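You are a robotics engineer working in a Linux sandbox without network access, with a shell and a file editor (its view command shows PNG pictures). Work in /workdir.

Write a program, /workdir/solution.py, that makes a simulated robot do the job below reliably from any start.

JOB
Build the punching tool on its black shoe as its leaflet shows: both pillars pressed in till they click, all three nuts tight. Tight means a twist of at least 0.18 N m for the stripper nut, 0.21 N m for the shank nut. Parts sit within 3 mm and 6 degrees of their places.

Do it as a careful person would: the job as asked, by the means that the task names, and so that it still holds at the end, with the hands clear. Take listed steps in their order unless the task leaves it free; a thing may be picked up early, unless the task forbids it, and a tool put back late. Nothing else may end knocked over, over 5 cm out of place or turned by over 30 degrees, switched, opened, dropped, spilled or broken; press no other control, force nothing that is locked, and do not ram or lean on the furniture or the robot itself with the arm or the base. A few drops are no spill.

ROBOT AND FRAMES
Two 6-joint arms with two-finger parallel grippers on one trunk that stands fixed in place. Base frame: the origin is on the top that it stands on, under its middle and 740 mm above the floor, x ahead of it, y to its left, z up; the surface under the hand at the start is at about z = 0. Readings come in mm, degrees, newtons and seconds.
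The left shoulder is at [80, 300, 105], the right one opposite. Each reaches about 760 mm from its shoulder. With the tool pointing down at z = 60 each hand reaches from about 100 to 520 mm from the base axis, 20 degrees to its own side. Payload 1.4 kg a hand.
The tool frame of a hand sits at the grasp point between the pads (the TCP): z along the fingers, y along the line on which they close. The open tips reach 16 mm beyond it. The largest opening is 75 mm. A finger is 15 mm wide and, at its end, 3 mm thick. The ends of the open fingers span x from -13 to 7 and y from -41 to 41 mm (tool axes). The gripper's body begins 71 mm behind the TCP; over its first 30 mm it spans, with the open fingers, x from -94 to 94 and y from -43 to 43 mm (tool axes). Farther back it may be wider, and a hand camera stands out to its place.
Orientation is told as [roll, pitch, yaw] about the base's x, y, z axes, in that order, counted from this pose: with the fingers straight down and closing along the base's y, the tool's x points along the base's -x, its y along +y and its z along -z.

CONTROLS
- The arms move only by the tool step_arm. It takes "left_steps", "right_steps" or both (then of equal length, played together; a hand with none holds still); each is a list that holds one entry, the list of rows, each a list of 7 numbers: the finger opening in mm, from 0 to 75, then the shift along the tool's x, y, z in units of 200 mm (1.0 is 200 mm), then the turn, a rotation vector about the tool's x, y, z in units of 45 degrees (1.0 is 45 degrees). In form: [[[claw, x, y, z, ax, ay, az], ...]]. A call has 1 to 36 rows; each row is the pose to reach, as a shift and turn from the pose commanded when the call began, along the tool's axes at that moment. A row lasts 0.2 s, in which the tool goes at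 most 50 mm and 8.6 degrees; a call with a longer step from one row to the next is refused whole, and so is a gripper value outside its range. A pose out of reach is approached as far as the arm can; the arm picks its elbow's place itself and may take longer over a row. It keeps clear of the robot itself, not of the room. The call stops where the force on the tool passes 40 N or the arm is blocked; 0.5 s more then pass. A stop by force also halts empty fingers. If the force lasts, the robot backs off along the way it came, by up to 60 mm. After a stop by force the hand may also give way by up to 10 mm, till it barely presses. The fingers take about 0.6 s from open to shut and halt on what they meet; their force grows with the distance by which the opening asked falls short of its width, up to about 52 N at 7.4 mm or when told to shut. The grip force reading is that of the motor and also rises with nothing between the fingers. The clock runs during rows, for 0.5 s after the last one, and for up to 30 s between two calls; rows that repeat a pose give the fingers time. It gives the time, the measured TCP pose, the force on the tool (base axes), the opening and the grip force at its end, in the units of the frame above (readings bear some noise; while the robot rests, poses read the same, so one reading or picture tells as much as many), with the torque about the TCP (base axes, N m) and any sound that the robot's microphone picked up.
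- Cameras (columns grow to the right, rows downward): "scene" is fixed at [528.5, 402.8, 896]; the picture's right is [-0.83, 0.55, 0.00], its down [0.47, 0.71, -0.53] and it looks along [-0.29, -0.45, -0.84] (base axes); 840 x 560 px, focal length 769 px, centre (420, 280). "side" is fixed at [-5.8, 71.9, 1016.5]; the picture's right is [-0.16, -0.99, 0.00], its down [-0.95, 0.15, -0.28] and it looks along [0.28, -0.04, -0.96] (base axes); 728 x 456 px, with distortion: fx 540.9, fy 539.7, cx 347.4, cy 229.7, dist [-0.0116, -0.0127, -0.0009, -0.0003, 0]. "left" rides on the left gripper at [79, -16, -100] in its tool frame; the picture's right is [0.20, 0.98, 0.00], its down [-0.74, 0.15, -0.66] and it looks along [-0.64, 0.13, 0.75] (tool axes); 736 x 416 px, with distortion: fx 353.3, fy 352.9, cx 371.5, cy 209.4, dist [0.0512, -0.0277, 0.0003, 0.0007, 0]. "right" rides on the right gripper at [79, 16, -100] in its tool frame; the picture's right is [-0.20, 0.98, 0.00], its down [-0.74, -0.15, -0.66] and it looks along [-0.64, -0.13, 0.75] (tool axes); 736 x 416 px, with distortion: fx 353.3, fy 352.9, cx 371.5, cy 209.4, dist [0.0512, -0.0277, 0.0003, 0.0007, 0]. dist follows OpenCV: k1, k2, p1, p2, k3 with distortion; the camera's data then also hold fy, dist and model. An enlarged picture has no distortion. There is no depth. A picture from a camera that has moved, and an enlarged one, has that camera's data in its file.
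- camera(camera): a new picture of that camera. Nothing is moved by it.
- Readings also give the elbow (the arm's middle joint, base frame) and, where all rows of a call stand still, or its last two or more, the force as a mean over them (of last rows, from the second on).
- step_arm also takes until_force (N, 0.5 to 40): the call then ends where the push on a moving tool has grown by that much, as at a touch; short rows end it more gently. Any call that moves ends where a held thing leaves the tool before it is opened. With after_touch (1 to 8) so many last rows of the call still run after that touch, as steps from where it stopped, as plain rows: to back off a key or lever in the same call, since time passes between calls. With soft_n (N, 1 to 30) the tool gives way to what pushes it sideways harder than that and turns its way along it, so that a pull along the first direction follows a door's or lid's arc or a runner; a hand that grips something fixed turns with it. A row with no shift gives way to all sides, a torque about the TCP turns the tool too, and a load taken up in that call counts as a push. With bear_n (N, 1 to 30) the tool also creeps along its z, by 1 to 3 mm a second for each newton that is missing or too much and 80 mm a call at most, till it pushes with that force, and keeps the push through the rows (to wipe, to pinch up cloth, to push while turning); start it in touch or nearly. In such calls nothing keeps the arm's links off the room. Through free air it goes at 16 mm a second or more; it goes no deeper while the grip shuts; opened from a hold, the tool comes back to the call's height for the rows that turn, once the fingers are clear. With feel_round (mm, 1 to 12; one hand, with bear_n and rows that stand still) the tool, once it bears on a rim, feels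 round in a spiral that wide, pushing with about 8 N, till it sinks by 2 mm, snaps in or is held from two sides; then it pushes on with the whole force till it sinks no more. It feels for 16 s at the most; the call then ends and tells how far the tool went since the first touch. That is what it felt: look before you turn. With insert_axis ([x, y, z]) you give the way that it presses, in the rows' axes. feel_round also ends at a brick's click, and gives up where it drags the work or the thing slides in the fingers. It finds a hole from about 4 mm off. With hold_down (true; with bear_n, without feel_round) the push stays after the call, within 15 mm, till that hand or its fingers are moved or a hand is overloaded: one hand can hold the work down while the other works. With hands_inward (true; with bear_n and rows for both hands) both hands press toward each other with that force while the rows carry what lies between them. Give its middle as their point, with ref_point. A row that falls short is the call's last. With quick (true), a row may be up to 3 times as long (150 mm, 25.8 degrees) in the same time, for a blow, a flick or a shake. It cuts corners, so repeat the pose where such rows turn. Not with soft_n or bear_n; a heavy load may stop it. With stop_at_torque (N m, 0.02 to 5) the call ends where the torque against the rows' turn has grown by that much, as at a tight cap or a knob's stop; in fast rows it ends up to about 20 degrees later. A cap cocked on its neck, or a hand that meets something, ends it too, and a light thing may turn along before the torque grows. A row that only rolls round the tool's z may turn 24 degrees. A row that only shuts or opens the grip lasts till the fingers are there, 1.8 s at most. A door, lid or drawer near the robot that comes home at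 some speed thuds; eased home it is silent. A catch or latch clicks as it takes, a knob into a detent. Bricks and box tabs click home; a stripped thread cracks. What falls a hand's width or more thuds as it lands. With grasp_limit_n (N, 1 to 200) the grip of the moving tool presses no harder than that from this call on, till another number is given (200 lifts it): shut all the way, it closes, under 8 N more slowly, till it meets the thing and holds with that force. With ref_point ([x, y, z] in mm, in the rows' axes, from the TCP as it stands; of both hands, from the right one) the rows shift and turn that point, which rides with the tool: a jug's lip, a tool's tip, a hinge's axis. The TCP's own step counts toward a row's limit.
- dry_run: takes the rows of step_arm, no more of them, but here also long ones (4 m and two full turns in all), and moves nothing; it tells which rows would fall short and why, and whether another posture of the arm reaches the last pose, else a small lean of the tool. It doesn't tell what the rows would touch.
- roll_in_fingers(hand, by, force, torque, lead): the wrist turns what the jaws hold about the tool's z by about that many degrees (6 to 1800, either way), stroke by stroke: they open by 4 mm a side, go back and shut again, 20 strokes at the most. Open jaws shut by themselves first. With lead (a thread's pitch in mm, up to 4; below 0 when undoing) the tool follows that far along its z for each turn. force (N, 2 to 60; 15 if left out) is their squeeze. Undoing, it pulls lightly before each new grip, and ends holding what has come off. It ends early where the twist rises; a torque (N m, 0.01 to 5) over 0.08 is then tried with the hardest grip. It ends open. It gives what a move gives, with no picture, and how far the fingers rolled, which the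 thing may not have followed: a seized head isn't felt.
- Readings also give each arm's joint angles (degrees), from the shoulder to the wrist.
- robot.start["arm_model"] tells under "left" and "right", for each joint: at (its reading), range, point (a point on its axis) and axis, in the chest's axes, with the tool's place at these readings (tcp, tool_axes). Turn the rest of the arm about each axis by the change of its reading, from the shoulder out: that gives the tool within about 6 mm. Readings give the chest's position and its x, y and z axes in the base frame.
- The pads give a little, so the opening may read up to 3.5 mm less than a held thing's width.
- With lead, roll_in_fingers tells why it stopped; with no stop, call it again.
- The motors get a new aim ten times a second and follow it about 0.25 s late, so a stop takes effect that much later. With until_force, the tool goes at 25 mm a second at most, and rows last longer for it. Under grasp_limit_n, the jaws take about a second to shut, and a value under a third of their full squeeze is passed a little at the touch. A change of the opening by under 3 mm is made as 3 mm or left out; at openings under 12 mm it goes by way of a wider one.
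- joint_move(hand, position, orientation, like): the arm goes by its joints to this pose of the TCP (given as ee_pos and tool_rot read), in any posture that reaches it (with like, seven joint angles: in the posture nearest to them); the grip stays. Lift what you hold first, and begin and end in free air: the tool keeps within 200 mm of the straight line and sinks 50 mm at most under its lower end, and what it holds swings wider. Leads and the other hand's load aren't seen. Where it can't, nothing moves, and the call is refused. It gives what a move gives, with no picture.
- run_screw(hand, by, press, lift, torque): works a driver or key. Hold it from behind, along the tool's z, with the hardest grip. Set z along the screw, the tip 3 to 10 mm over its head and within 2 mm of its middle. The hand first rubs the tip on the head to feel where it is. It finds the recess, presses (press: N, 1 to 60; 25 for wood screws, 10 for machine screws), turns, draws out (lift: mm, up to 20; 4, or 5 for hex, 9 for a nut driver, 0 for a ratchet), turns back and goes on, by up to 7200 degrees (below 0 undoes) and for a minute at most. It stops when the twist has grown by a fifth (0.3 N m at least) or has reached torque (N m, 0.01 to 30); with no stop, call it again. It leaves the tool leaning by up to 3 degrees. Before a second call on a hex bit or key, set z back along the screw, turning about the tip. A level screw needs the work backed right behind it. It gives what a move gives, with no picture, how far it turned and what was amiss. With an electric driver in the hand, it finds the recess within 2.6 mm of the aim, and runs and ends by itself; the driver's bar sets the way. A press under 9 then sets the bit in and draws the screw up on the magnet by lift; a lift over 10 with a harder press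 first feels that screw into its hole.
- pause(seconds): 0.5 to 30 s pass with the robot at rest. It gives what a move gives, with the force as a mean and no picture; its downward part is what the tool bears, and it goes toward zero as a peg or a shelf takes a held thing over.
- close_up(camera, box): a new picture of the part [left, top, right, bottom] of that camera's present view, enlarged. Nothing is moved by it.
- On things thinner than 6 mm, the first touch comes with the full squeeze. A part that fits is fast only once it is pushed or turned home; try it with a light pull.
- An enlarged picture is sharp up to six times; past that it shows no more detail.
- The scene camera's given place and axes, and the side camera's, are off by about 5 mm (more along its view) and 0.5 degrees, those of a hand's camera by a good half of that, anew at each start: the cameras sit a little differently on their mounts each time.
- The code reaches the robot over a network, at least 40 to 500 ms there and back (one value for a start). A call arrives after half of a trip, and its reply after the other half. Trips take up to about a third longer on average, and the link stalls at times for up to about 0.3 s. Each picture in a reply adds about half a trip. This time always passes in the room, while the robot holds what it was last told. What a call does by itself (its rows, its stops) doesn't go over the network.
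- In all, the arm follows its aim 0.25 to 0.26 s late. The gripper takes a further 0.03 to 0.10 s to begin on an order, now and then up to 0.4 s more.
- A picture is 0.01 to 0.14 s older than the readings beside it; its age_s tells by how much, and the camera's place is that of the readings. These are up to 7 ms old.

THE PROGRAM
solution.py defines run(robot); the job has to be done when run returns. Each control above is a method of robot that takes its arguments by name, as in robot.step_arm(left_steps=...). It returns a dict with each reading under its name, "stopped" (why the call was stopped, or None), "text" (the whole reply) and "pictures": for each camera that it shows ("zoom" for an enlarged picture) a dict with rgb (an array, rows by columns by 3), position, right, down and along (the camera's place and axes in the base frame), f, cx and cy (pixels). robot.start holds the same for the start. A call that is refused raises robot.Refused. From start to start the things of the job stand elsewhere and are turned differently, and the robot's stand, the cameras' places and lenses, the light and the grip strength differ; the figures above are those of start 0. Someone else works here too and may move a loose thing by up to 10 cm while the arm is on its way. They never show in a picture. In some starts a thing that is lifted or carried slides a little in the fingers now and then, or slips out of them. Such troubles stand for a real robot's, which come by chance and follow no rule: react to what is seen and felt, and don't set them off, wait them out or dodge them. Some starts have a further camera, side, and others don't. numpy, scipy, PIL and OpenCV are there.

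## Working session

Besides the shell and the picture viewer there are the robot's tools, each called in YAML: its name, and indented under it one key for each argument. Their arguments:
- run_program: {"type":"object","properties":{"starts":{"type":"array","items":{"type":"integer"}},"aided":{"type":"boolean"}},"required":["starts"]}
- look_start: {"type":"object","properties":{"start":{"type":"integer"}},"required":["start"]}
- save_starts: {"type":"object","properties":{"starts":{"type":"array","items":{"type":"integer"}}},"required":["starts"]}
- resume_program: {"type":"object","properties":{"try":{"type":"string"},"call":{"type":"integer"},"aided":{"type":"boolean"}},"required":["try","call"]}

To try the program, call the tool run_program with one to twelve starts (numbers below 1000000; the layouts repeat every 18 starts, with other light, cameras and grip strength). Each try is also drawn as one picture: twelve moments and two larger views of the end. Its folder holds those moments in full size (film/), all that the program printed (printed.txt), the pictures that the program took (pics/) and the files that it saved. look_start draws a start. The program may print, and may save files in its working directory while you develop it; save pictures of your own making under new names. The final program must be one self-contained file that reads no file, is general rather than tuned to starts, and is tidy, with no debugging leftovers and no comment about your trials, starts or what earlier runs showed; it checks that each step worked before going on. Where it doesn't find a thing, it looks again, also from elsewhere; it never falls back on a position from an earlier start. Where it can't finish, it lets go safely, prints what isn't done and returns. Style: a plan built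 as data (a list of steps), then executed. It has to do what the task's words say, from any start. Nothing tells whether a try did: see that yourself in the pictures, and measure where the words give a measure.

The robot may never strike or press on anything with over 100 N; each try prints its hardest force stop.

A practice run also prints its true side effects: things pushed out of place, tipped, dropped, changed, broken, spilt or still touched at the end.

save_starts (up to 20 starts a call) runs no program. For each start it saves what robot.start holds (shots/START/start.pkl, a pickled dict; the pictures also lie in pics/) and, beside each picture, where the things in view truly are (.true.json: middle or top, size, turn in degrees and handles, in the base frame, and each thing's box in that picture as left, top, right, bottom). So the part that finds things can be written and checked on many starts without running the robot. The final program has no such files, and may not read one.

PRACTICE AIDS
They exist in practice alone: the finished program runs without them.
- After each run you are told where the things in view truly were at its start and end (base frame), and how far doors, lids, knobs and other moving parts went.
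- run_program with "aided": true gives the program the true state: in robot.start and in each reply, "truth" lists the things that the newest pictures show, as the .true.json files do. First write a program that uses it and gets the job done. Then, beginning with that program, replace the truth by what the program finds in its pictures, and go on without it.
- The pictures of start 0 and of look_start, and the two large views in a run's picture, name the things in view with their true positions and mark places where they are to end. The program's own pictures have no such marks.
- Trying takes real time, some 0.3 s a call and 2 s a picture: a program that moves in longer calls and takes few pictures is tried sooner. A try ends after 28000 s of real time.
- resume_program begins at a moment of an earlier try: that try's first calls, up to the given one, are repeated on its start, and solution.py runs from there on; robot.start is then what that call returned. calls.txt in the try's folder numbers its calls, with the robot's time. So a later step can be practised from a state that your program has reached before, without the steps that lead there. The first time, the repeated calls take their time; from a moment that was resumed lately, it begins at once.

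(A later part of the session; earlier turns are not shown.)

```bash
cd /workdir && wc -l src/*.py dev/*.py && cat src/a_geom.py src/b_shape.py src/c_parts.py
```

```text
  125 src/a_geom.py
  111 src/b_shape.py
  105 src/c_parts.py
  188 src/d_view.py
  137 src/e_arm.py
  101 src/f_room.py
  200 src/g_cell.py
   70 src/h_grasp.py
   61 src/i_route.py
  227 src/j_skills.py
   25 dev/armerr.py
   11 dev/cal1.py
   41 dev/cal2.py
   13 dev/dbg.py
   71 dev/dims.py
    9 dev/ed.py
   51 dev/fing.py
   11 dev/frc.py
   89 dev/harness.py
   33 dev/kin.py
   10 dev/lay.py
    9 dev/lay2.py
   15 dev/lay3.py
    4 dev/load.py
   19 dev/refit.py
    6 dev/t1.py
   46 dev/x0.py
   57 dev/xp.py
 1845 total
"""Build the punching tool on its shoe, step by step as its leaflet shows.

Lengths are in mm and angles in radians; a pose is a 4 x 4 matrix in the base frame.
"""
import functools
import itertools
import re

import cv2
import numpy as np
from numpy.linalg import inv, norm
from scipy.optimize import least_squares
from scipy.spatial import ConvexHull
from scipy.spatial.transform import Rotation

DEG = np.pi / 180
UP = np.array([0., 0., 1.])


class Trouble(Exception):
    """A step did not work out."""


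# ---------------------------------------------------------------- poses

def shift(x=0., y=0., z=0.):
    out = np.zeros(np.broadcast(x, y, z).shape + (4, 4)) + np.eye(4)
    out[..., 0, 3], out[..., 1, 3], out[..., 2, 3] = x, y, z
    return out


def turn(axis, angle):
    """Rotation about the axis 'x', 'y' or 'z'; an array of angles gives a stack of poses."""
    i, j = {'x': (1, 2), 'y': (2, 0), 'z': (0, 1)}[axis]
    out = np.zeros(np.shape(angle) + (4, 4)) + np.eye(4)
    out[..., i, i] = out[..., j, j] = np.cos(angle)
    out[..., j, i] = np.sin(angle)
    out[..., i, j] = -np.sin(angle)
    return out


def pose_of(rotation, position):
    out = np.eye(4)
    out[:3, :3], out[:3, 3] = rotation, position
    return out


def nudge(step):
    """The pose for a step of six numbers: a shift and a rotation vector."""
    return pose_of(cv2.Rodrigues(np.array(step[3:6], float))[0], step[:3])


def step_of(pose):
    return np.r_[pose[:3, 3], Rotation.from_matrix(pose[:3, :3]).as_rotvec()]


def carry(pose, points):
    return points @ np.swapaxes(pose[..., :3, :3], -1, -2) + pose[..., None, :3, 3]


def unit(vector):
    return vector / (norm(vector, axis=-1, keepdims=True) + 1e-12)


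def wrap(angle, period=2 * np.pi):
    return (angle + period / 2) % period - period / 2


def angle_between(a, b):
    return np.arccos(np.clip(np.sum(unit(a) * unit(b), -1), -1, 1))


def swing(a, b):
    """The smallest rotation that takes direction a to direction b."""
    return nudge(np.r_[0, 0, 0, unit(np.cross(a, b)) * angle_between(a, b)])


# ---------------------------------------------------------------- the arms' kinematics

SHOULDERS = {'left': np.array([60., 300., 105.]), 'right': np.array([60., -300., 105.])}
SHOULDER_OUT, UPPER_ARM, FOREARM, WRIST, HAND = 20., 264., (-60., 245.), 74., (44., 0., 166.25)
JOINT_LOW = np.array([-148, -88, 2, -88, -88, -118]) * DEG
JOINT_HIGH = np.array([148, 118, 175, 88, 88, 118]) * DEG
TOOL_DOWN = np.diag([-1., 1., -1., 1.])


def links(base, q):
    """Poses of the turret, upper arm, forearm, wrist, wrist's crossing and tool of the arm on this base."""
    q = np.moveaxis(np.asarray(q, float), -1, 0)
    turret = base @ turn('z', q[0])
    upper = turret @ shift(x=SHOULDER_OUT) @ turn('y', q[1])
    fore = upper @ shift(z=UPPER_ARM) @ turn('y', q[2])
    wrist = fore @ shift(x=FOREARM[0], z=FOREARM[1]) @ turn('y', q[3])
    crossing = wrist @ shift(z=WRIST) @ turn('x', q[4])
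    return turret, upper, fore, wrist, crossing, crossing @ turn('z', q[5]) @ shift(*HAND)


def forward(base, q):
    return links(base, q)[-1]


def joints_for(base, tool):
    """Joint angles (elbow up) for one tool pose or a stack; NaN where it is too far."""
    tool = inv(base) @ tool
    centre = tool[..., :3, 3] - tool[..., :3, :3] @ np.array(HAND)
    heading = np.arctan2(centre[..., 1], centre[..., 0])
    local = turn('z', -heading) @ tool
    pitch = np.arctan2(local[..., 0, 2], local[..., 2, 2]) % (2 * np.pi)
    out = np.hypot(centre[..., 0], centre[..., 1]) - SHOULDER_OUT - WRIST * np.sin(pitch)
    high = centre[..., 2] - WRIST * np.cos(pitch)
    fore = np.hypot(*FOREARM)
    cos = (out ** 2 + high ** 2 - UPPER_ARM ** 2 - fore ** 2) / (2 * UPPER_ARM * fore)
    bend = np.arccos(np.where(abs(cos) <= 1, cos, np.nan))
    lean = np.arctan2(out, high) - np.arctan2(fore * np.sin(bend), UPPER_ARM + fore * cos)
    elbow = bend + np.arctan2(-FOREARM[0], FOREARM[1])
    return np.stack([heading, lean, elbow, pitch - lean - elbow,
                     -np.arcsin(np.clip(local[..., 1, 2], -1, 1)),
                     np.arctan2(local[..., 1, 0], local[..., 1, 1])], -1)


def joint_room(q):
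    """How far the nearest joint is from its end; a stretched elbow counts as an end."""
    room = np.minimum(q - JOINT_LOW, JOINT_HIGH - q).min(-1)
    return np.nan_to_num(np.minimum(room, (q[..., 2] - 24 * DEG) / 2), nan=-1.)


# ---------------------------------------------------------------- shapes

class Shape:
    """A body of cones and convex hulls, with the edges that a camera can see on it."""

    def __init__(self, pitch=2.):
        self.pitch = pitch
        self.cones, self.hulls = [], []
        self.points, self.tangents, self.bulges = np.zeros((0, 3)), np.zeros((0, 3)), np.zeros(0)
        self.corners = np.zeros((0, 3))

    def add_edge(self, points, tangents, bulge=0.):
        """With a bulge, the points are the middle of a round wire, and its outline is the edge."""
        self.bulges = np.r_[self.bulges, np.full(len(points), bulge)]
        self.points = np.vstack([self.points, points])
        self.tangents = np.vstack([self.tangents, np.broadcast_to(tangents, points.shape)])
        return self

    def spaced(self, a, b):
        count = max(2, int(norm(b - a) / self.pitch))
        return a + np.outer((np.arange(count) + .5) / count, b - a)

    def line(self, *corners):
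        corners = np.array(corners, float)
        for a, b in zip(corners, corners[1:]):
            self.add_edge(self.spaced(a, b), unit(b - a))
        return self

    def ring(self, radius, z, x=0., y=0., bulge=0.):
        angle = np.linspace(0, 2 * np.pi, max(14, int(7 * radius / self.pitch)), endpoint=False)
        cos, sin = np.cos(angle), np.sin(angle)
        return self.add_edge(np.c_[x + radius * cos, y + radius * sin, z + 0 * cos],
                             np.c_[-sin, cos, 0 * cos], bulge)

    def lathe(self, profile, x=0., y=0., rings=None):
        """A turned body from (radius, z) pairs; rings picks the pairs that show as an edge."""
        for k, (radius, z) in enumerate(profile):
            if rings is None or k in rings:
                self.ring(radius, z, x, y)
            box = [(x + i * radius, y + j * radius, z) for i in (-1, 1) for j in (-1, 1)]
            self.corners = np.vstack([self.corners, box])
        self.cones += [(x, y, z0, r0, z1, r1)
                       for (r0, z0), (r1, z1) in zip(profile, profile[1:]) if z1 > z0]
        return self

    def hull(self, corners):
        corners = np.array(corners, float)
        self.hulls.append(np.unique(ConvexHull(corners).equations.round(5), axis=0))
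        self.corners = np.vstack([self.corners, corners])
        return self

    def block(self, low, high, edges=True):
        corners = np.array(list(itertools.product(*zip(low, high))), float)
        for a, b in itertools.combinations(corners, 2):
            if edges and np.sum(a != b) == 1:
                self.line(a, b)
        return self.hull(corners)

    def hides(self, eye, points, swell=0.):
        """Which points the body hides from the eye, all in the body's own frame."""
        hidden = np.zeros(len(points), bool)
        way = eye - points
        with np.errstate(divide='ignore', invalid='ignore'):
            for planes in self.hulls:
                outside = points @ planes[:, :3].T + planes[:, 3] - swell
                rate = way @ planes[:, :3].T + 1e-9
                cut = -outside / rate
                hidden |= (np.where(rate < 0, cut, 0).max(1).clip(0)
                           < np.where(rate > 0, cut, 1).min(1).clip(None, 1))
            for x, y, z0, r0, z1, r1 in self.cones:
                ends = (np.array([[z0 - swell], [z1 + swell]]) - points[:, 2]) / (way[:, 2] + 1e-9)
                first, last = ends.min(0).clip(0), ends.max(0).clip(None, 1)
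                slope = (r1 - r0) / (z1 - z0)
                dx, dy = points[:, 0] - x, points[:, 1] - y
                radius, growth = r0 + swell + slope * (points[:, 2] - z0), slope * way[:, 2]
                a = way[:, 0] ** 2 + way[:, 1] ** 2 - growth ** 2
                b = dx * way[:, 0] + dy * way[:, 1] - radius * growth
                t = np.stack([first, last, np.clip(-b / a, first, last)])
                inside = a * t * t + 2 * b * t + dx * dx + dy * dy - radius ** 2 < 0
                hidden |= (first < last) & inside.any(0)
        return hidden

    def edges(self, eye):
        """Points and tangents of the edges and outlines that are in view of the eye."""
        points = [self.points + self.bulges[:, None] * unit(np.cross(self.tangents, eye - self.points))]
        tangents = [self.tangents]
        for x, y, z0, r0, z1, r1 in self.cones:
            cos = (r0 + (r1 - r0) * (eye[2] - z0) / (z1 - z0)) / (np.hypot(eye[0] - x, eye[1] - y) + 1e-9)
            for sign in (-1, 1) if abs(cos) < 1 and z1 - z0 > 2.5 else ():
                angle = np.arctan2(eye[1] - y, eye[0] - x) + sign * np.arccos(cos)
                a, b = (np.array([x + r * np.cos(angle), y + r * np.sin(angle), z])
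                        for r, z in ((r0, z0), (r1, z1)))
                points.append(self.spaced(a, b))
                tangents.append(np.broadcast_to(unit(b - a), points[-1].shape))
        points, tangents = np.vstack(points), np.vstack(tangents)
        seen = ~self.hides(eye, points, -.2)
        return points[seen], tangents[seen]

    def distance(self, points):
        """Distance of the points from the body (a lower bound near corners), below 0 inside."""
        out = np.full(points.shape[:-1], np.inf)
        for planes in self.hulls:
            out = np.minimum(out, (points @ planes[:, :3].T + planes[:, 3]).max(-1))
        for x, y, z0, r0, z1, r1 in self.cones:
            radial = np.hypot(points[..., 0] - x, points[..., 1] - y) - max(r0, r1)
            axial = abs(points[..., 2] - (z0 + z1) / 2) - (z1 - z0) / 2
            out = np.minimum(out, np.where((radial > 0) & (axial > 0), np.hypot(radial, axial),
                                           np.maximum(radial, axial)))
        return out



# ---------------------------------------------------------------- the things, as measured

SHOE_TOP, STUD_Y, BORE_X = 20., 30., 55.


def shoe_shape():
    shape = Shape(2.5).block((-75, -45, 0), (75, 45, SHOE_TOP)).ring(14, SHOE_TOP)
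    for sign in (-1, 1):
        shape.ring(8.2, SHOE_TOP, sign * BORE_X)
        shape.lathe([(7, SHOE_TOP), (7, 34), (3, 34), (3, 53.5), (2, 55)], 0, sign * STUD_Y, (1, 4))
    return shape


def bar_shape():
    shape = Shape().block((-43, -13, 0), (43, 13, 10)).ring(4.5, 10)
    return shape.ring(3.7, 10, -STUD_Y).ring(3.7, 10, STUD_Y)


def plate_shape():
    shape = Shape(2.5).block((-75, -22, 0), (75, 22, 16)).lathe([(9.5, 16), (9.5, 26)], rings=(1,))
    return shape.ring(5.6, 26).ring(8.3, 16, -BORE_X).ring(8.3, 16, BORE_X)


def spring_shape():
    shape = Shape(1.5).lathe([(6, 0), (12.4, 3.5), (12.4, 40.5), (6, 44)], rings=())
    for z, bulge in itertools.product((3.5, 40.5), (-2, 2)):
        shape.ring(10.7, z, bulge=bulge)
    return shape


def rack_shape():
    return Shape(2.5).block((-71, -20, 0), (71, 20, 34)).ring(8.7, 34, -48).ring(8.7, 34, 48)


def leaflet_shape():
    face = [(0, -210, 0), (0, 210, 0), (150, 210, 265), (150, -210, 265)]
    return Shape(8.).line(*face, face[0]).hull(face + [(193, -210, 0), (193, 210, 0)])


def hand_shape(opening):
    """The two fingers and the gripper's body in the tool frame, with the fingers' outlines."""
    shape = Shape(1.5)
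    for sign in (-1, 1):
        def at(*corners):
            return [(x, sign * (y + opening / 2), z) for x, y, z in corners]
        shape.line(*at((7, 23, -50), (6.8, 7.2, -11.5), (6.3, 2.7, 16), (6.3, 0, 16),
                       (-5.7, 0, 16), (-25.8, 0, -10), (-43.2, 0, -35)))
        middle = [(6.8, 0, -11.5), (6.8, 7.2, -11.5), (-27, 0, -11.5), (-27, 7.2, -11.5)]
        upper = [(7, 0, -50), (7, 23, -50), (-60, 0, -50), (-60, 23, -50)]
        shape.hull(at((6.3, 0, 16), (6.3, 2.7, 16), (-5.7, 0, 16), (-5.7, 2.7, 16), *middle))
        shape.hull(at(*middle, *upper))
        shape.hull(at(*upper, *itertools.product((7, -94), (0, 25), (-60, -72))))
    return shape.block((-94, -45, -100), (10, 45, -64), edges=False)


class Kind:
    """What all things of one sort share. Their frame stands at the foot, with z up when fitted.

    grips: (height on the axis, width there, how far the fingertips reach past that point).
    lying: (height of the axis at the foot, its slope) for a round part on its side.
    """

    def __init__(self, name, shape, grips=(), lying=None, foot=0., drop=0., knurl=None):
        self.name, self.shape, self.grips, self.drop, self.knurl = name, shape, grips, drop, knurl
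        self.round = not shape.hulls
        self.middle = (shape.corners.min(0) + shape.corners.max(0)) / 2
        self.size = np.ptp(shape.corners, axis=0)
        self.standing = shift(z=foot)
        self.lying = lying and shift(-self.middle[2], 0, lying[0]) @ turn('y', np.pi / 2 + lying[1] * DEG)


SHOE = Kind('shoe', shoe_shape())
RACK = Kind('rack', rack_shape())
LEAFLET = Kind('leaflet', leaflet_shape())
DIE = Kind('die', Shape(1.5).lathe([(13.5, 0), (13.5, 21), (12.5, 22)], rings=(0, 2)).ring(4.2, 22),
           [(17.5, 27, 5)], (13.5, 0))
BAR = Kind('stripper bar', bar_shape(), [(5.5, 26, 4)])
NUT = Kind('stripper nut', Shape(1.5).lathe([(12.4, 4), (12.4, 14)]).ring(3.4, 14), [(8, 25, 5)], knurl=4.5)
PILLAR = Kind('pillar', Shape(1.5).lathe([(8, 0), (8, 14), (13, 14), (13, 18), (8, 18), (8, 91), (6, 99)],
                                         rings=(0, 2, 3, 6)), [(48, 16, 7), (62, 16, 7), (78, 16, 7)], (14.2, 3.8))
SPRING = Kind('spring', spring_shape(), [(28, 25, 7)], (12.5, 0))
PLATE = Kind('punch plate', plate_shape(), [(7.5, 44, 5.5)])
PUNCH = Kind('punch', Shape(1.).lathe([(4, 0), (4, 11), (5, 11), (5, 55), (7.5, 55), (7.5, 64.3), (6.8, 65)],
                                      rings=(4, 5, 6)), [(61, 15, 4.5)], (4, -3.6), foot=4, drop=2)
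SHANK = Kind('shank nut', Shape(1.5).lathe([(14.5, 0), (14.5, 24), (9, 24), (9, 44)], rings=(0, 1, 3)).ring(10.7, 0),
             [(14, 29, 7), (37, 18, 7)], (14.5, 0), knurl=11)
POLE = Kind('camera pole', Shape(9.).lathe([(52, 0), (52, 45), (42, 45), (42, 80), (24, 80), (24, 900)]))
FOOT = Kind('foot of an arm', Shape(9.).block((-40, -102, 0), (40, 102, 6)).lathe([(48, 0), (48, 140)]))


class Thing:
    def __init__(self, kind, pose):
        self.kind, self.pose = kind, pose
        self.seat = None  # its pose in the shoe's frame, once it is fitted
        self.propped = False  # it rests on something other than the table

    @property
    def middle(self):
        return self.pose[:3, :3] @ self.kind.middle + self.pose[:3, 3]

    @property
    def upright(self):
        return self.pose[2, 2] > .9
```

```bash
cd /workdir && cat src/d_view.py
```

```text
# ---------------------------------------------------------------- pictures and fitting shapes to them

class Lens:
    """A camera without its picture. pose is the camera's: x right, y down, z ahead."""

    def __init__(self, picture):
        self.f, self.centre = picture['f'], np.array([picture['cx'], picture['cy']]) - .5
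        self.size = np.array(picture['rgb'].shape[1::-1])
        axes = np.array([picture['right'], picture['down'], picture['along']]).T
        self.pose = self.given = pose_of(Rotation.from_matrix(axes).as_matrix(), picture['position'])
        self.screens = []  # (shape, its pose from the camera, margin) of the robot's own parts

    def project(self, points):
        """Pixels of points that are given in the camera's frame."""
        return self.f * points[..., :2] / np.maximum(points[..., 2:], 1.) + self.centre

    def box_round(self, points, margin):
        """The part of the picture, for a close-up, that holds the points and margin mm round them."""
        pixels = self.project(points)
        low, high = pixels.min(0).clip(0, self.size), pixels.max(0).clip(0, self.size)
        span = high - low + 2 * margin * self.f / max(np.median(points[:, 2]), 50)
        half = self.size / 2 * np.clip((span / self.size).max(), 1 / 6, 1)
        middle = ((low + high) / 2).clip(half, self.size - half)
        return np.rint(np.r_[middle - half, middle + half]).astype(int).tolist()

    def shows(self, points, screens=(), border=3):
        pixels = self.project(points)
        seen = (points[:, 2] > 10) & ((pixels > border) & (pixels < self.size - 1 - border)).all(1)
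        for shape, pose, margin in [*self.screens, *screens]:
            if seen.any():
                back = inv(pose)
                seen[seen] = ~shape.hides(back[:3, 3], carry(back, points[seen]), margin)
        return seen

    def outline(self, shape, pose, screens=(), own=False):
        """The visible edge points of a shape at a pose (from the camera), their pixels and normals."""
        points, tangents = shape.edges(inv(pose)[:3, 3])
        ahead = carry(pose, points)
        seen = self.shows(ahead, screens) if not own else (self.project(ahead) < self.size - 4).all(1)
        points, ahead, tangents = points[seen], ahead[seen], tangents[seen] @ pose[:3, :3].T
        along = tangents[:, :2] - ahead[:, :2] * tangents[:, 2:] / ahead[:, 2:]
        keep = norm(along, axis=1) > .25
        return points[keep], ahead[keep], unit(along[keep, ::-1] * [-1, 1])


class View(Lens):
    """One picture, free of distortion."""

    def __init__(self, picture):
        super().__init__(picture)
        rgb = picture['rgb']
        if picture.get('dist') is not None:
            lens = np.array([[self.f, 0, self.centre[0]], [0, picture['fy'], self.centre[1]], [0, 0, 1]])
            plain = lens.copy()
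            plain[1, 1] = self.f
            rgb = cv2.undistort(rgb, lens, np.array(picture['dist'], float), None, plain)
        self.image = np.log(rgb.astype(np.float32) + 14)
        self.answers = {}

    def find_edges(self, pixels, normals, reach):
        """For each pixel, the offset along its normal to the likeliest edge, and that edge's clearness."""
        stride = max(1., reach / 14)
        count = int(np.ceil(reach / stride)) + 3
        image = self.blurred(.6 * round(stride) + .15)
        offsets = np.arange(-count, count + 1) * stride
        grid = (pixels[:, None, None] + offsets[:, None, None] * normals[:, None, None]
                + np.arange(-3, 4)[:, None] * stride * (normals[:, ::-1] * [1, -1])[:, None, None])
        grid = grid.reshape(len(pixels), -1, 2).astype(np.float32)
        samples = cv2.remap(image, grid, None, cv2.INTER_LINEAR, borderMode=cv2.BORDER_REPLICATE)
        profile = samples.reshape(len(pixels), len(offsets), -1, 3).mean(2)
        slope = norm(profile[:, 2:] - profile[:, :-2], axis=2)
        before, middle, after = slope[:, :-2], slope[:, 1:-1], slope[:, 2:]
        floor = max(.045, 2.2 * np.percentile(slope, 30))
        clear = np.where((middle >= before) & (middle > after), middle ** 2 / (middle ** 2 + floor ** 2), 0)
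        offsets = offsets[2:-2]
        best = np.argmax(clear * middle ** .25 * np.exp(-.7 * (offsets / reach) ** 2), 1)
        pick = np.arange(len(pixels)), best
        bend = np.minimum(before[pick] - 2 * middle[pick] + after[pick], -1e-6)
        return offsets[best] + stride * np.clip((before[pick] - after[pick]) / (2 * bend), -.5, .5), clear[pick]

    def blurred(self, sigma):
        if sigma not in self.answers:
            self.answers[sigma] = cv2.GaussianBlur(self.image, (0, 0), sigma)
        return self.answers[sigma]

    def edge_maps(self, scale):
        """How clearly an edge runs through each cell of scale x scale pixels, for 8 directions."""
        if ('edges', scale) not in self.answers:
            image = cv2.GaussianBlur(self.image, (0, 0), .55 * scale + .25)
            image = image[scale // 2::scale, scale // 2::scale]
            gx, gy = (cv2.Sobel(image, cv2.CV_32F, k, 1 - k) / 4 for k in (1, 0))
            floor = max(.05, 2.5 * float(np.median(norm(gx, axis=2))))
            maps = []
            for angle in np.arange(8) * np.pi / 8:
                cos, sin = np.float32(np.cos(angle)), np.float32(np.sin(angle))
                across = ((gx * cos + gy * sin) ** 2).sum(2)
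                along = ((gy * cos - gx * sin) ** 2).sum(2)
                clear = (across - 2 * along).clip(0) / (across + along + floor ** 2)
                maps.append(np.pad(clear - .5 * cv2.blur(clear, (11, 11)), 1))
            self.answers['edges', scale] = np.array(maps, np.float32)
        return self.answers['edges', scale]

    def edge_score(self, pixels, normals, scale):
        """Looks up the edge maps; pixels outside the picture count as no edge."""
        maps = self.edge_maps(scale)
        cells = np.rint((pixels - scale // 2) / scale + 1).astype(int)
        direction = np.rint(np.arctan2(normals[..., 1], normals[..., 0]) * 8 / np.pi).astype(int) % 8
        return maps[direction, cells[..., 1].clip(0, maps.shape[1] - 1), cells[..., 0].clip(0, maps.shape[2] - 1)]

    def best_slide(self, outlines, reach):
        """The shift in the picture, of up to reach pixels, that lays the outlines best on its edges."""
        pixels = self.project(np.vstack([o[1] for o in outlines]))
        normals = np.vstack([o[2] for o in outlines])
        if len(pixels) < 8:
            return np.zeros(2)
        thin, scale = 1 + len(pixels) // 260, int(np.clip(reach // 22, 2, 6))
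        steps = np.arange(-int(reach / scale), int(reach / scale) + 1) * scale
        slides = np.stack(np.meshgrid(steps, steps), -1).reshape(-1, 2)
        score = self.edge_score(pixels[::thin] + slides[:, None], normals[::thin], scale).mean(1)
        return slides[np.argmax(score * (1 - .2 * (norm(slides, axis=1) / reach) ** 2))].astype(float)


class Sighting:
    """A shape in a view; place(x) gives its pose from the camera for the unknowns x."""

    def __init__(self, view, shape, place, screens=lambda x: (), own=False):
        self.view, self.shape, self.place, self.screens, self.own = view, shape, place, screens, own
        self.support, self.count = 0., 0

    def outline(self, x):
        return self.view.outline(self.shape, self.place(x), self.screens(x), self.own)

    def equations(self, x, reach, slide=None):
        """Rows of the linearised fit in mm: their gradients, misses and clearness."""
        view, pose = self.view, self.place(x)
        points, ahead, normals = self.outline(x)
        self.count, self.support = len(points), 0.
        if len(points) < 4:
            return np.zeros((0, len(x))), np.zeros(0), np.zeros(0), np.zeros(0)
        size = ahead[:, 2] / view.f
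        if slide is None:
            miss, clear = view.find_edges(view.project(ahead), normals, max(2., reach / np.median(size)))
        else:
            miss, clear = normals @ slide, np.ones(len(points))
        push = np.c_[normals, -np.sum(normals * ahead[:, :2], 1) / ahead[:, 2]] @ pose[:3, :3]
        back = inv(pose)
        change = np.array([back @ self.place(x + step) - np.eye(4) for step in np.eye(len(x)) * 1e-5]) * 1e5
        twist = np.c_[change[:, :3, 3], change[:, 2, 1], change[:, 0, 2], change[:, 1, 0]]
        self.support = float(np.mean(clear * (abs(miss) < np.maximum(1.2, .5 / size))))
        return np.c_[push, np.cross(points, push)] @ twist.T, miss * size, clear, np.hypot(.2, .5 * size)


NARROW = (3., 2., 1.2, .8, .6)
WIDE = (6., 4.5, *NARROW)


def fit(sightings, start, spread, search=0., reaches=NARROW):
    """Moves the unknowns till the shapes lie on the pictures' edges.

    spread is how uncertain the start is (deviations or a covariance), search how far in mm the
    shapes may lie from it in the pictures. Gives the unknowns and their covariance.
    """
    start = np.array(start, float)
    prior = inv(np.diag(np.square(spread)) if np.ndim(spread) == 1 else spread)
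    x, known = start, prior
    for reach in ([None] if search else []) + list(reaches):
        slides = {}
        for view in {s.view for s in sightings} if reach is None else ():
            outlines = [s.outline(x) for s in sightings if s.view is view]
            depths = np.concatenate([o[1][:, 2] for o in outlines])
            if len(depths):
                slides[view] = view.best_slide(outlines, search * view.f / np.median(depths))
        rows = [s.equations(x, reach, slides.get(s.view)) for s in sightings]
        share = np.concatenate([np.full(len(r[1]), 25 / (25 + len(r[1]))) for r in rows])
        gradient, miss, clear, noise = (np.concatenate(column) for column in zip(*rows))
        step = np.zeros(len(x))
        for narrowing in (1., .6, .4, .3):
            scale = np.maximum(noise, (reach or 8.) * narrowing)
            left = miss - gradient @ step
            weight = share * clear / (1 + (left / scale) ** 2) ** 2 / np.maximum(noise, .4 * scale) ** 2
            known = prior + gradient.T @ (weight[:, None] * gradient)
            step = np.linalg.solve(known, prior @ (start - x) + gradient.T @ (weight * miss))
        x = x + step
    for sighting in sightings:
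        sighting.equations(x, .6)
    return x, inv(known)
```

```bash
cd /workdir && cat src/e_arm.py src/f_room.py
```

```text
# ---------------------------------------------------------------- driving an arm

FRICTION_LAG = np.array([.15, .2, .25, .25, .2, .17]) * DEG
PLAY = np.array([.11, 0, 0, 0, 0, 0]) * DEG
ERROR_USUAL = np.r_[np.zeros(6), np.array([0, .05, .3, .2]) * DEG, np.zeros(5)]
ERROR_SPREAD = np.r_[np.array([.7, .7, .7, 2, 2, 2, .04, .05, .2, .2]) * DEG, 4, 4, 2, .6 * DEG, .6 * DEG]
LINK_MASSES = [(1, (0, 0, 130), 1.2), (2, (-45, 0, 130), 1.), (3, (0, 0, 40), .45), (4, (0, 0, 20), .4),
               (5, (-35, 0, -95), .7)]


def gravity_torques(q):
    """What the arm's own weight loads each joint with, in N m."""
    frames = links(np.eye(4), q)
    out = np.zeros(np.shape(q))
    for joint, axis in ((1, 1), (2, 1), (3, 1), (4, 0)):
        frame = frames[joint]
        for link, place, mass in LINK_MASSES[joint - 1:]:
            lever = carry(frames[link], np.array([place]))[..., 0, :] - frame[..., :3, 3]
            out[..., joint] += np.sum(np.cross(lever, -UP * mass / 102) * frame[..., :3, axis], -1)
    return out


class Arm:
    """One arm. Its readings are off by errors: six joint offsets, four sags, its base's shift and lean."""

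    def __init__(self, robot, side):
        self.robot, self.side = robot, side
        self.errors, self.given_base = ERROR_USUAL, shift(*SHOULDERS[side])
        self.held = None  # the thing in the fingers
        self.hold = self.gripped = None  # its pose in the tool frame: as last seen, and as it was gripped
        self.heard = ''
        self.motors, self.slack = None, np.zeros(6)  # slack: where the links lie within their gears' play
        self.take_in(robot.start)
        self.aim, self.opening = self.motors, 75.
        self.lens = Lens(robot.start['pictures'][side])
        self.mount = self.given_mount = inv(self.reading) @ self.lens.given

    def take_in(self, reply):
        roll, pitch, yaw = np.radians(reply[self.side + '_tool_rot'])
        self.take_reading(shift(*reply[self.side + '_ee_pos'])
                          @ turn('z', yaw) @ turn('y', pitch) @ turn('x', roll) @ TOOL_DOWN)
        self.width, self.force = reply[self.side + '_width'], np.array(reply[self.side + '_force'])
        self.heard += ' '.join(re.findall('heard: .*', reply.get('text', '')))
        return reply

    def take_reading(self, pose):
        self.reading = pose
        self.turn_motors(joints_for(self.given_base, pose))
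        if self.held:
            self.held.pose = self.tool @ self.hold

    def turn_motors(self, motors):
        if self.motors is not None:
            self.slack = np.clip(self.slack + self.motors - motors, -PLAY, PLAY)
        self.motors = motors

    def error(self, q, errors=None):
        errors = self.errors if errors is None else errors
        return errors[:6] + np.r_[0, errors[6:10], 0] * gravity_torques(q)

    def base_for(self, errors):
        return self.given_base @ nudge(np.r_[errors[10:], 0])

    @property
    def base(self):
        return self.base_for(self.errors)

    @property
    def joints(self):
        return self.motors + self.slack + self.error(self.motors)

    @property
    def tool(self):
        return forward(self.base, self.joints)

    def play(self, aims, openings=None, **options):
        """Sends one row for each set of motor angles."""
        openings = np.broadcast_to(self.opening if openings is None else openings, len(aims))
        steps = [step_of(pose) for pose in inv(forward(self.base, self.aim)) @ forward(self.base, aims)]
        rows = [[float(opening), *(step[:3] / 200).tolist(), *(step[3:] / (45 * DEG)).tolist()]
                for opening, step in zip(openings, steps)]
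        reply = self.robot.step_arm(**{self.side + '_steps': [rows]}, **options)
        for aim in () if reply['stopped'] else aims[:-2]:
            self.turn_motors(aim)
        self.take_in(reply)
        self.opening = openings[-1]
        gave_way = reply['stopped'] or 'out of reach' in reply['text'] or 'bear_n' in options
        self.aim = self.motors if gave_way else aims[-1]
        return reply

    def aims_for(self, path, stride, swivel=7. * DEG):
        """Motor angles along a path of true joint angles, at most stride mm and swivel apart."""
        path = np.array(path)
        path = np.vstack([self.motors + self.slack, path - self.error(path - self.error(path))])
        fine = np.vstack([np.linspace(a, b, 12, endpoint=False) for a, b in zip(path, path[1:])] + [path[-1]])
        poses = forward(self.base, fine)
        moves = inv(poses[:-1]) @ poses[1:]
        effort = np.maximum(norm(moves[:, :3, 3], axis=1) / stride,
                            Rotation.from_matrix(moves[:, :3, :3]).magnitude() / swivel)
        effort = np.r_[0, np.cumsum(effort + 1e-9)]
        marks = np.linspace(0, effort[-1], int(effort[-1] * 1.04) + 2)[1:]
        aims = np.stack([np.interp(marks, effort, column) for column in fine.T], 1)
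        return aims + (FRICTION_LAG + PLAY) * np.tanh(np.diff(aims, axis=0, prepend=path[:1]) / (.05 * DEG))

    def follow(self, path, stride=42., opening=None, **options):
        aims = self.aims_for(path, stride)
        for first in range(0, len(aims), 36):
            reply = self.play(aims[first:first + 36], opening, **options)
            if reply['stopped'] or 'out of reach' in reply['text']:
                break
        return reply

    def line_to(self, goal):
        """True joint angles along the straight way to a tool pose."""
        start = self.tool
        step = step_of(inv(start) @ goal)
        count = 1 + int(norm(step[:3]) / 12 + norm(step[3:]) / .15)
        path = joints_for(self.base, np.array([start @ nudge(step * k / count) for k in range(1, count + 1)]))
        if not (joint_room(path) > -1.5 * DEG).all():
            raise Trouble(f'the {self.side} arm cannot reach along its way')
        return path

    def slide(self, goal, stride=15., **options):
        return self.follow(self.line_to(goal), stride, **options)

    def grip(self, opening, **options):
        return self.play(self.aim[None], opening, **options)

    def reset_aim(self):
        """After a touch the robot's command is unknown; a move by joints to where it stands sets it."""
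        angles = Rotation.from_matrix((self.reading @ TOOL_DOWN)[:3, :3]).as_euler('xyz', degrees=True)
        aim = self.motors
        self.take_in(self.robot.joint_move(hand=self.side, position=self.reading[:3, 3].tolist(),
                                           orientation=angles.tolist()))
        self.aim = aim


# ---------------------------------------------------------------- keeping clear of things

def beads(*corners, radius, pitch):
    """Balls (x, y, z, radius) along a line of corners."""
    corners = np.array(corners, float)
    rows = [np.linspace(a, b, 2 + int(norm(b - a) / pitch)) for a, b in zip(corners, corners[1:])]
    points = np.unique(np.vstack(rows), axis=0)
    return np.c_[points, np.full(len(points), radius)]


@functools.cache
def hand_balls(side, opening):
    """Balls that fill the fingers, the gripper and its camera, in the tool frame."""
    finger = np.vstack([
        beads((4, 4, -10), (5, 1.4, 14.6), (-4.4, 1.4, 14.6), (-24, 4, -10), radius=1.4, pitch=5),
        beads((5, 6, -11), (5, 3.6, 2), (-14, 3.6, 2), (-25, 6, -11), radius=1.4, pitch=7),
        beads((2, 6, -22), (-30, 6, -22), radius=5.5, pitch=9),
        beads((0, 9, -36), (-40, 9, -36), radius=8.5, pitch=12),
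        beads((-3, 12, -54), (-62, 12, -54), radius=13, pitch=16)]) + [0, opening / 2, 0, 0]
    eye = 16 if side == 'right' else -16
    body = [beads((-82, y, z), (-2, y, z), radius=18, pitch=20) for y in (-31, 0, 31) for z in (-74, -92)]
    return np.vstack([finger, finger * [1, -1, 1, 1], *body, [(84, eye, -107, 25)],
                      beads((-10, 0, -125), (70, eye, -115), radius=15, pitch=20),
                      beads((-44, 0, -120), (-44, 0, -166), radius=42, pitch=30)])


ARM_BALLS = [(1, beads((0, 0, 120), (0, 0, UPPER_ARM), radius=48, pitch=50)),
             (2, beads((-45, 0, 0), (FOREARM[0], 0, FOREARM[1]), radius=42, pitch=50)),
             (3, np.array([(0, 0, 45, 50.)]))]


def load_balls(kind):
    """Balls that fill a part, in its own frame."""
    half = kind.size / 2
    if kind.round:
        radius = min(half[0], half[2])
        return beads((0, 0, radius / 2), (0, 0, 2 * kind.middle[2] - radius / 2), radius=half[0], pitch=8)
    edge = min(half[2], 8)
    x, y = half[:2] - edge / 2
    return beads((x, y, edge), (-x, y, edge), (-x, -y, edge), (x, -y, edge), (x, y, edge), radius=edge, pitch=14)


def body_balls(arm, q, opening, load=None):
    """Centres and radii of the balls that fill an arm at joint angles q; load is (kind, hold)."""
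    frames = links(arm.base, q)
    groups = [(frames[5], hand_balls(arm.side, round(opening)))] + [(frames[k], balls) for k, balls in ARM_BALLS]
    if load:
        groups.append((frames[5] @ load[1], load_balls(load[0])))
    return (np.concatenate([carry(frame, balls[:, :3]) for frame, balls in groups], -2),
            np.concatenate([balls[:, 3] for _, balls in groups]))


def gaps(centres, radii, things, cap=30.):
    """For each ball its distance from the nearest of the things, up to cap."""
    radii = np.broadcast_to(radii, centres.shape[:-1])
    out = np.full(radii.shape, cap)
    flat, reach = centres.reshape(-1, 3), radii.max() + cap
    low, high = flat.min(0) - reach, flat.max(0) + reach
    for thing in things:
        corners = carry(thing.pose, thing.kind.shape.corners)
        first, last = corners.min(0), corners.max(0)
        if (first < high).all() and (last > low).all():
            near = (np.maximum(first - centres, centres - last).max(-1) < radii + cap)
            gap = thing.kind.shape.distance(carry(inv(thing.pose), centres[near])) - radii[near]
            out[near] = np.minimum(out[near], gap)
    return out


def find_way(start, goal, room, rng):
    """Joint angles to pass between start and goal so that room(path) stays wide enough."""
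    ends = np.minimum(room(np.array([start, goal])) - 1.5, 14)

    def clear(a, b):
        path = np.linspace(a, b, 3 + int(abs(b - a).max() / (2.2 * DEG)))
        need = np.minimum(14, np.minimum(ends[0] + 30 * abs(path - start).max(1),
                                         ends[1] + 30 * abs(path - goal).max(1)))
        return all((room(path[k::3]) >= need[k::3]).all() for k in (1, 2, 0))

    if clear(start, goal):
        return [goal]
    trees = [[[start]], [[goal]]]
    for attempt in range(400):
        grown, other = trees[attempt % 2], trees[1 - attempt % 2]
        branch = grown[rng.integers(len(grown)) if attempt > 12 else 0]
        span = rng.uniform(.3, 1.) * (1 + attempt / 60)
        via = (branch[-1] + rng.uniform(0, .5) * (other[0][0] - branch[-1])
               + span * (np.array([0, -14, -6, 0, 0, 0]) + rng.normal(size=6) * [5, 7, 9, 12, 8, 10]) * DEG)
        via = via.clip(JOINT_LOW + 4 * DEG, JOINT_HIGH - 4 * DEG)
        if joint_room(via) < 2 * DEG or not clear(branch[-1], via):
            continue
        grown.append(branch + [via])
        for twig in sorted(other, key=lambda twig: len(twig) + norm(twig[-1] - via))[:3]:
            if clear(via, twig[-1]):
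                way = (grown[-1] + twig[::-1])[::1 if attempt % 2 == 0 else -1]
                for k in range(len(way) - 2, 0, -1):
                    if clear(way[k - 1], way[k + 1]):
                        del way[k]
                return way[1:]
    raise Trouble('no clear way for the arm')
```

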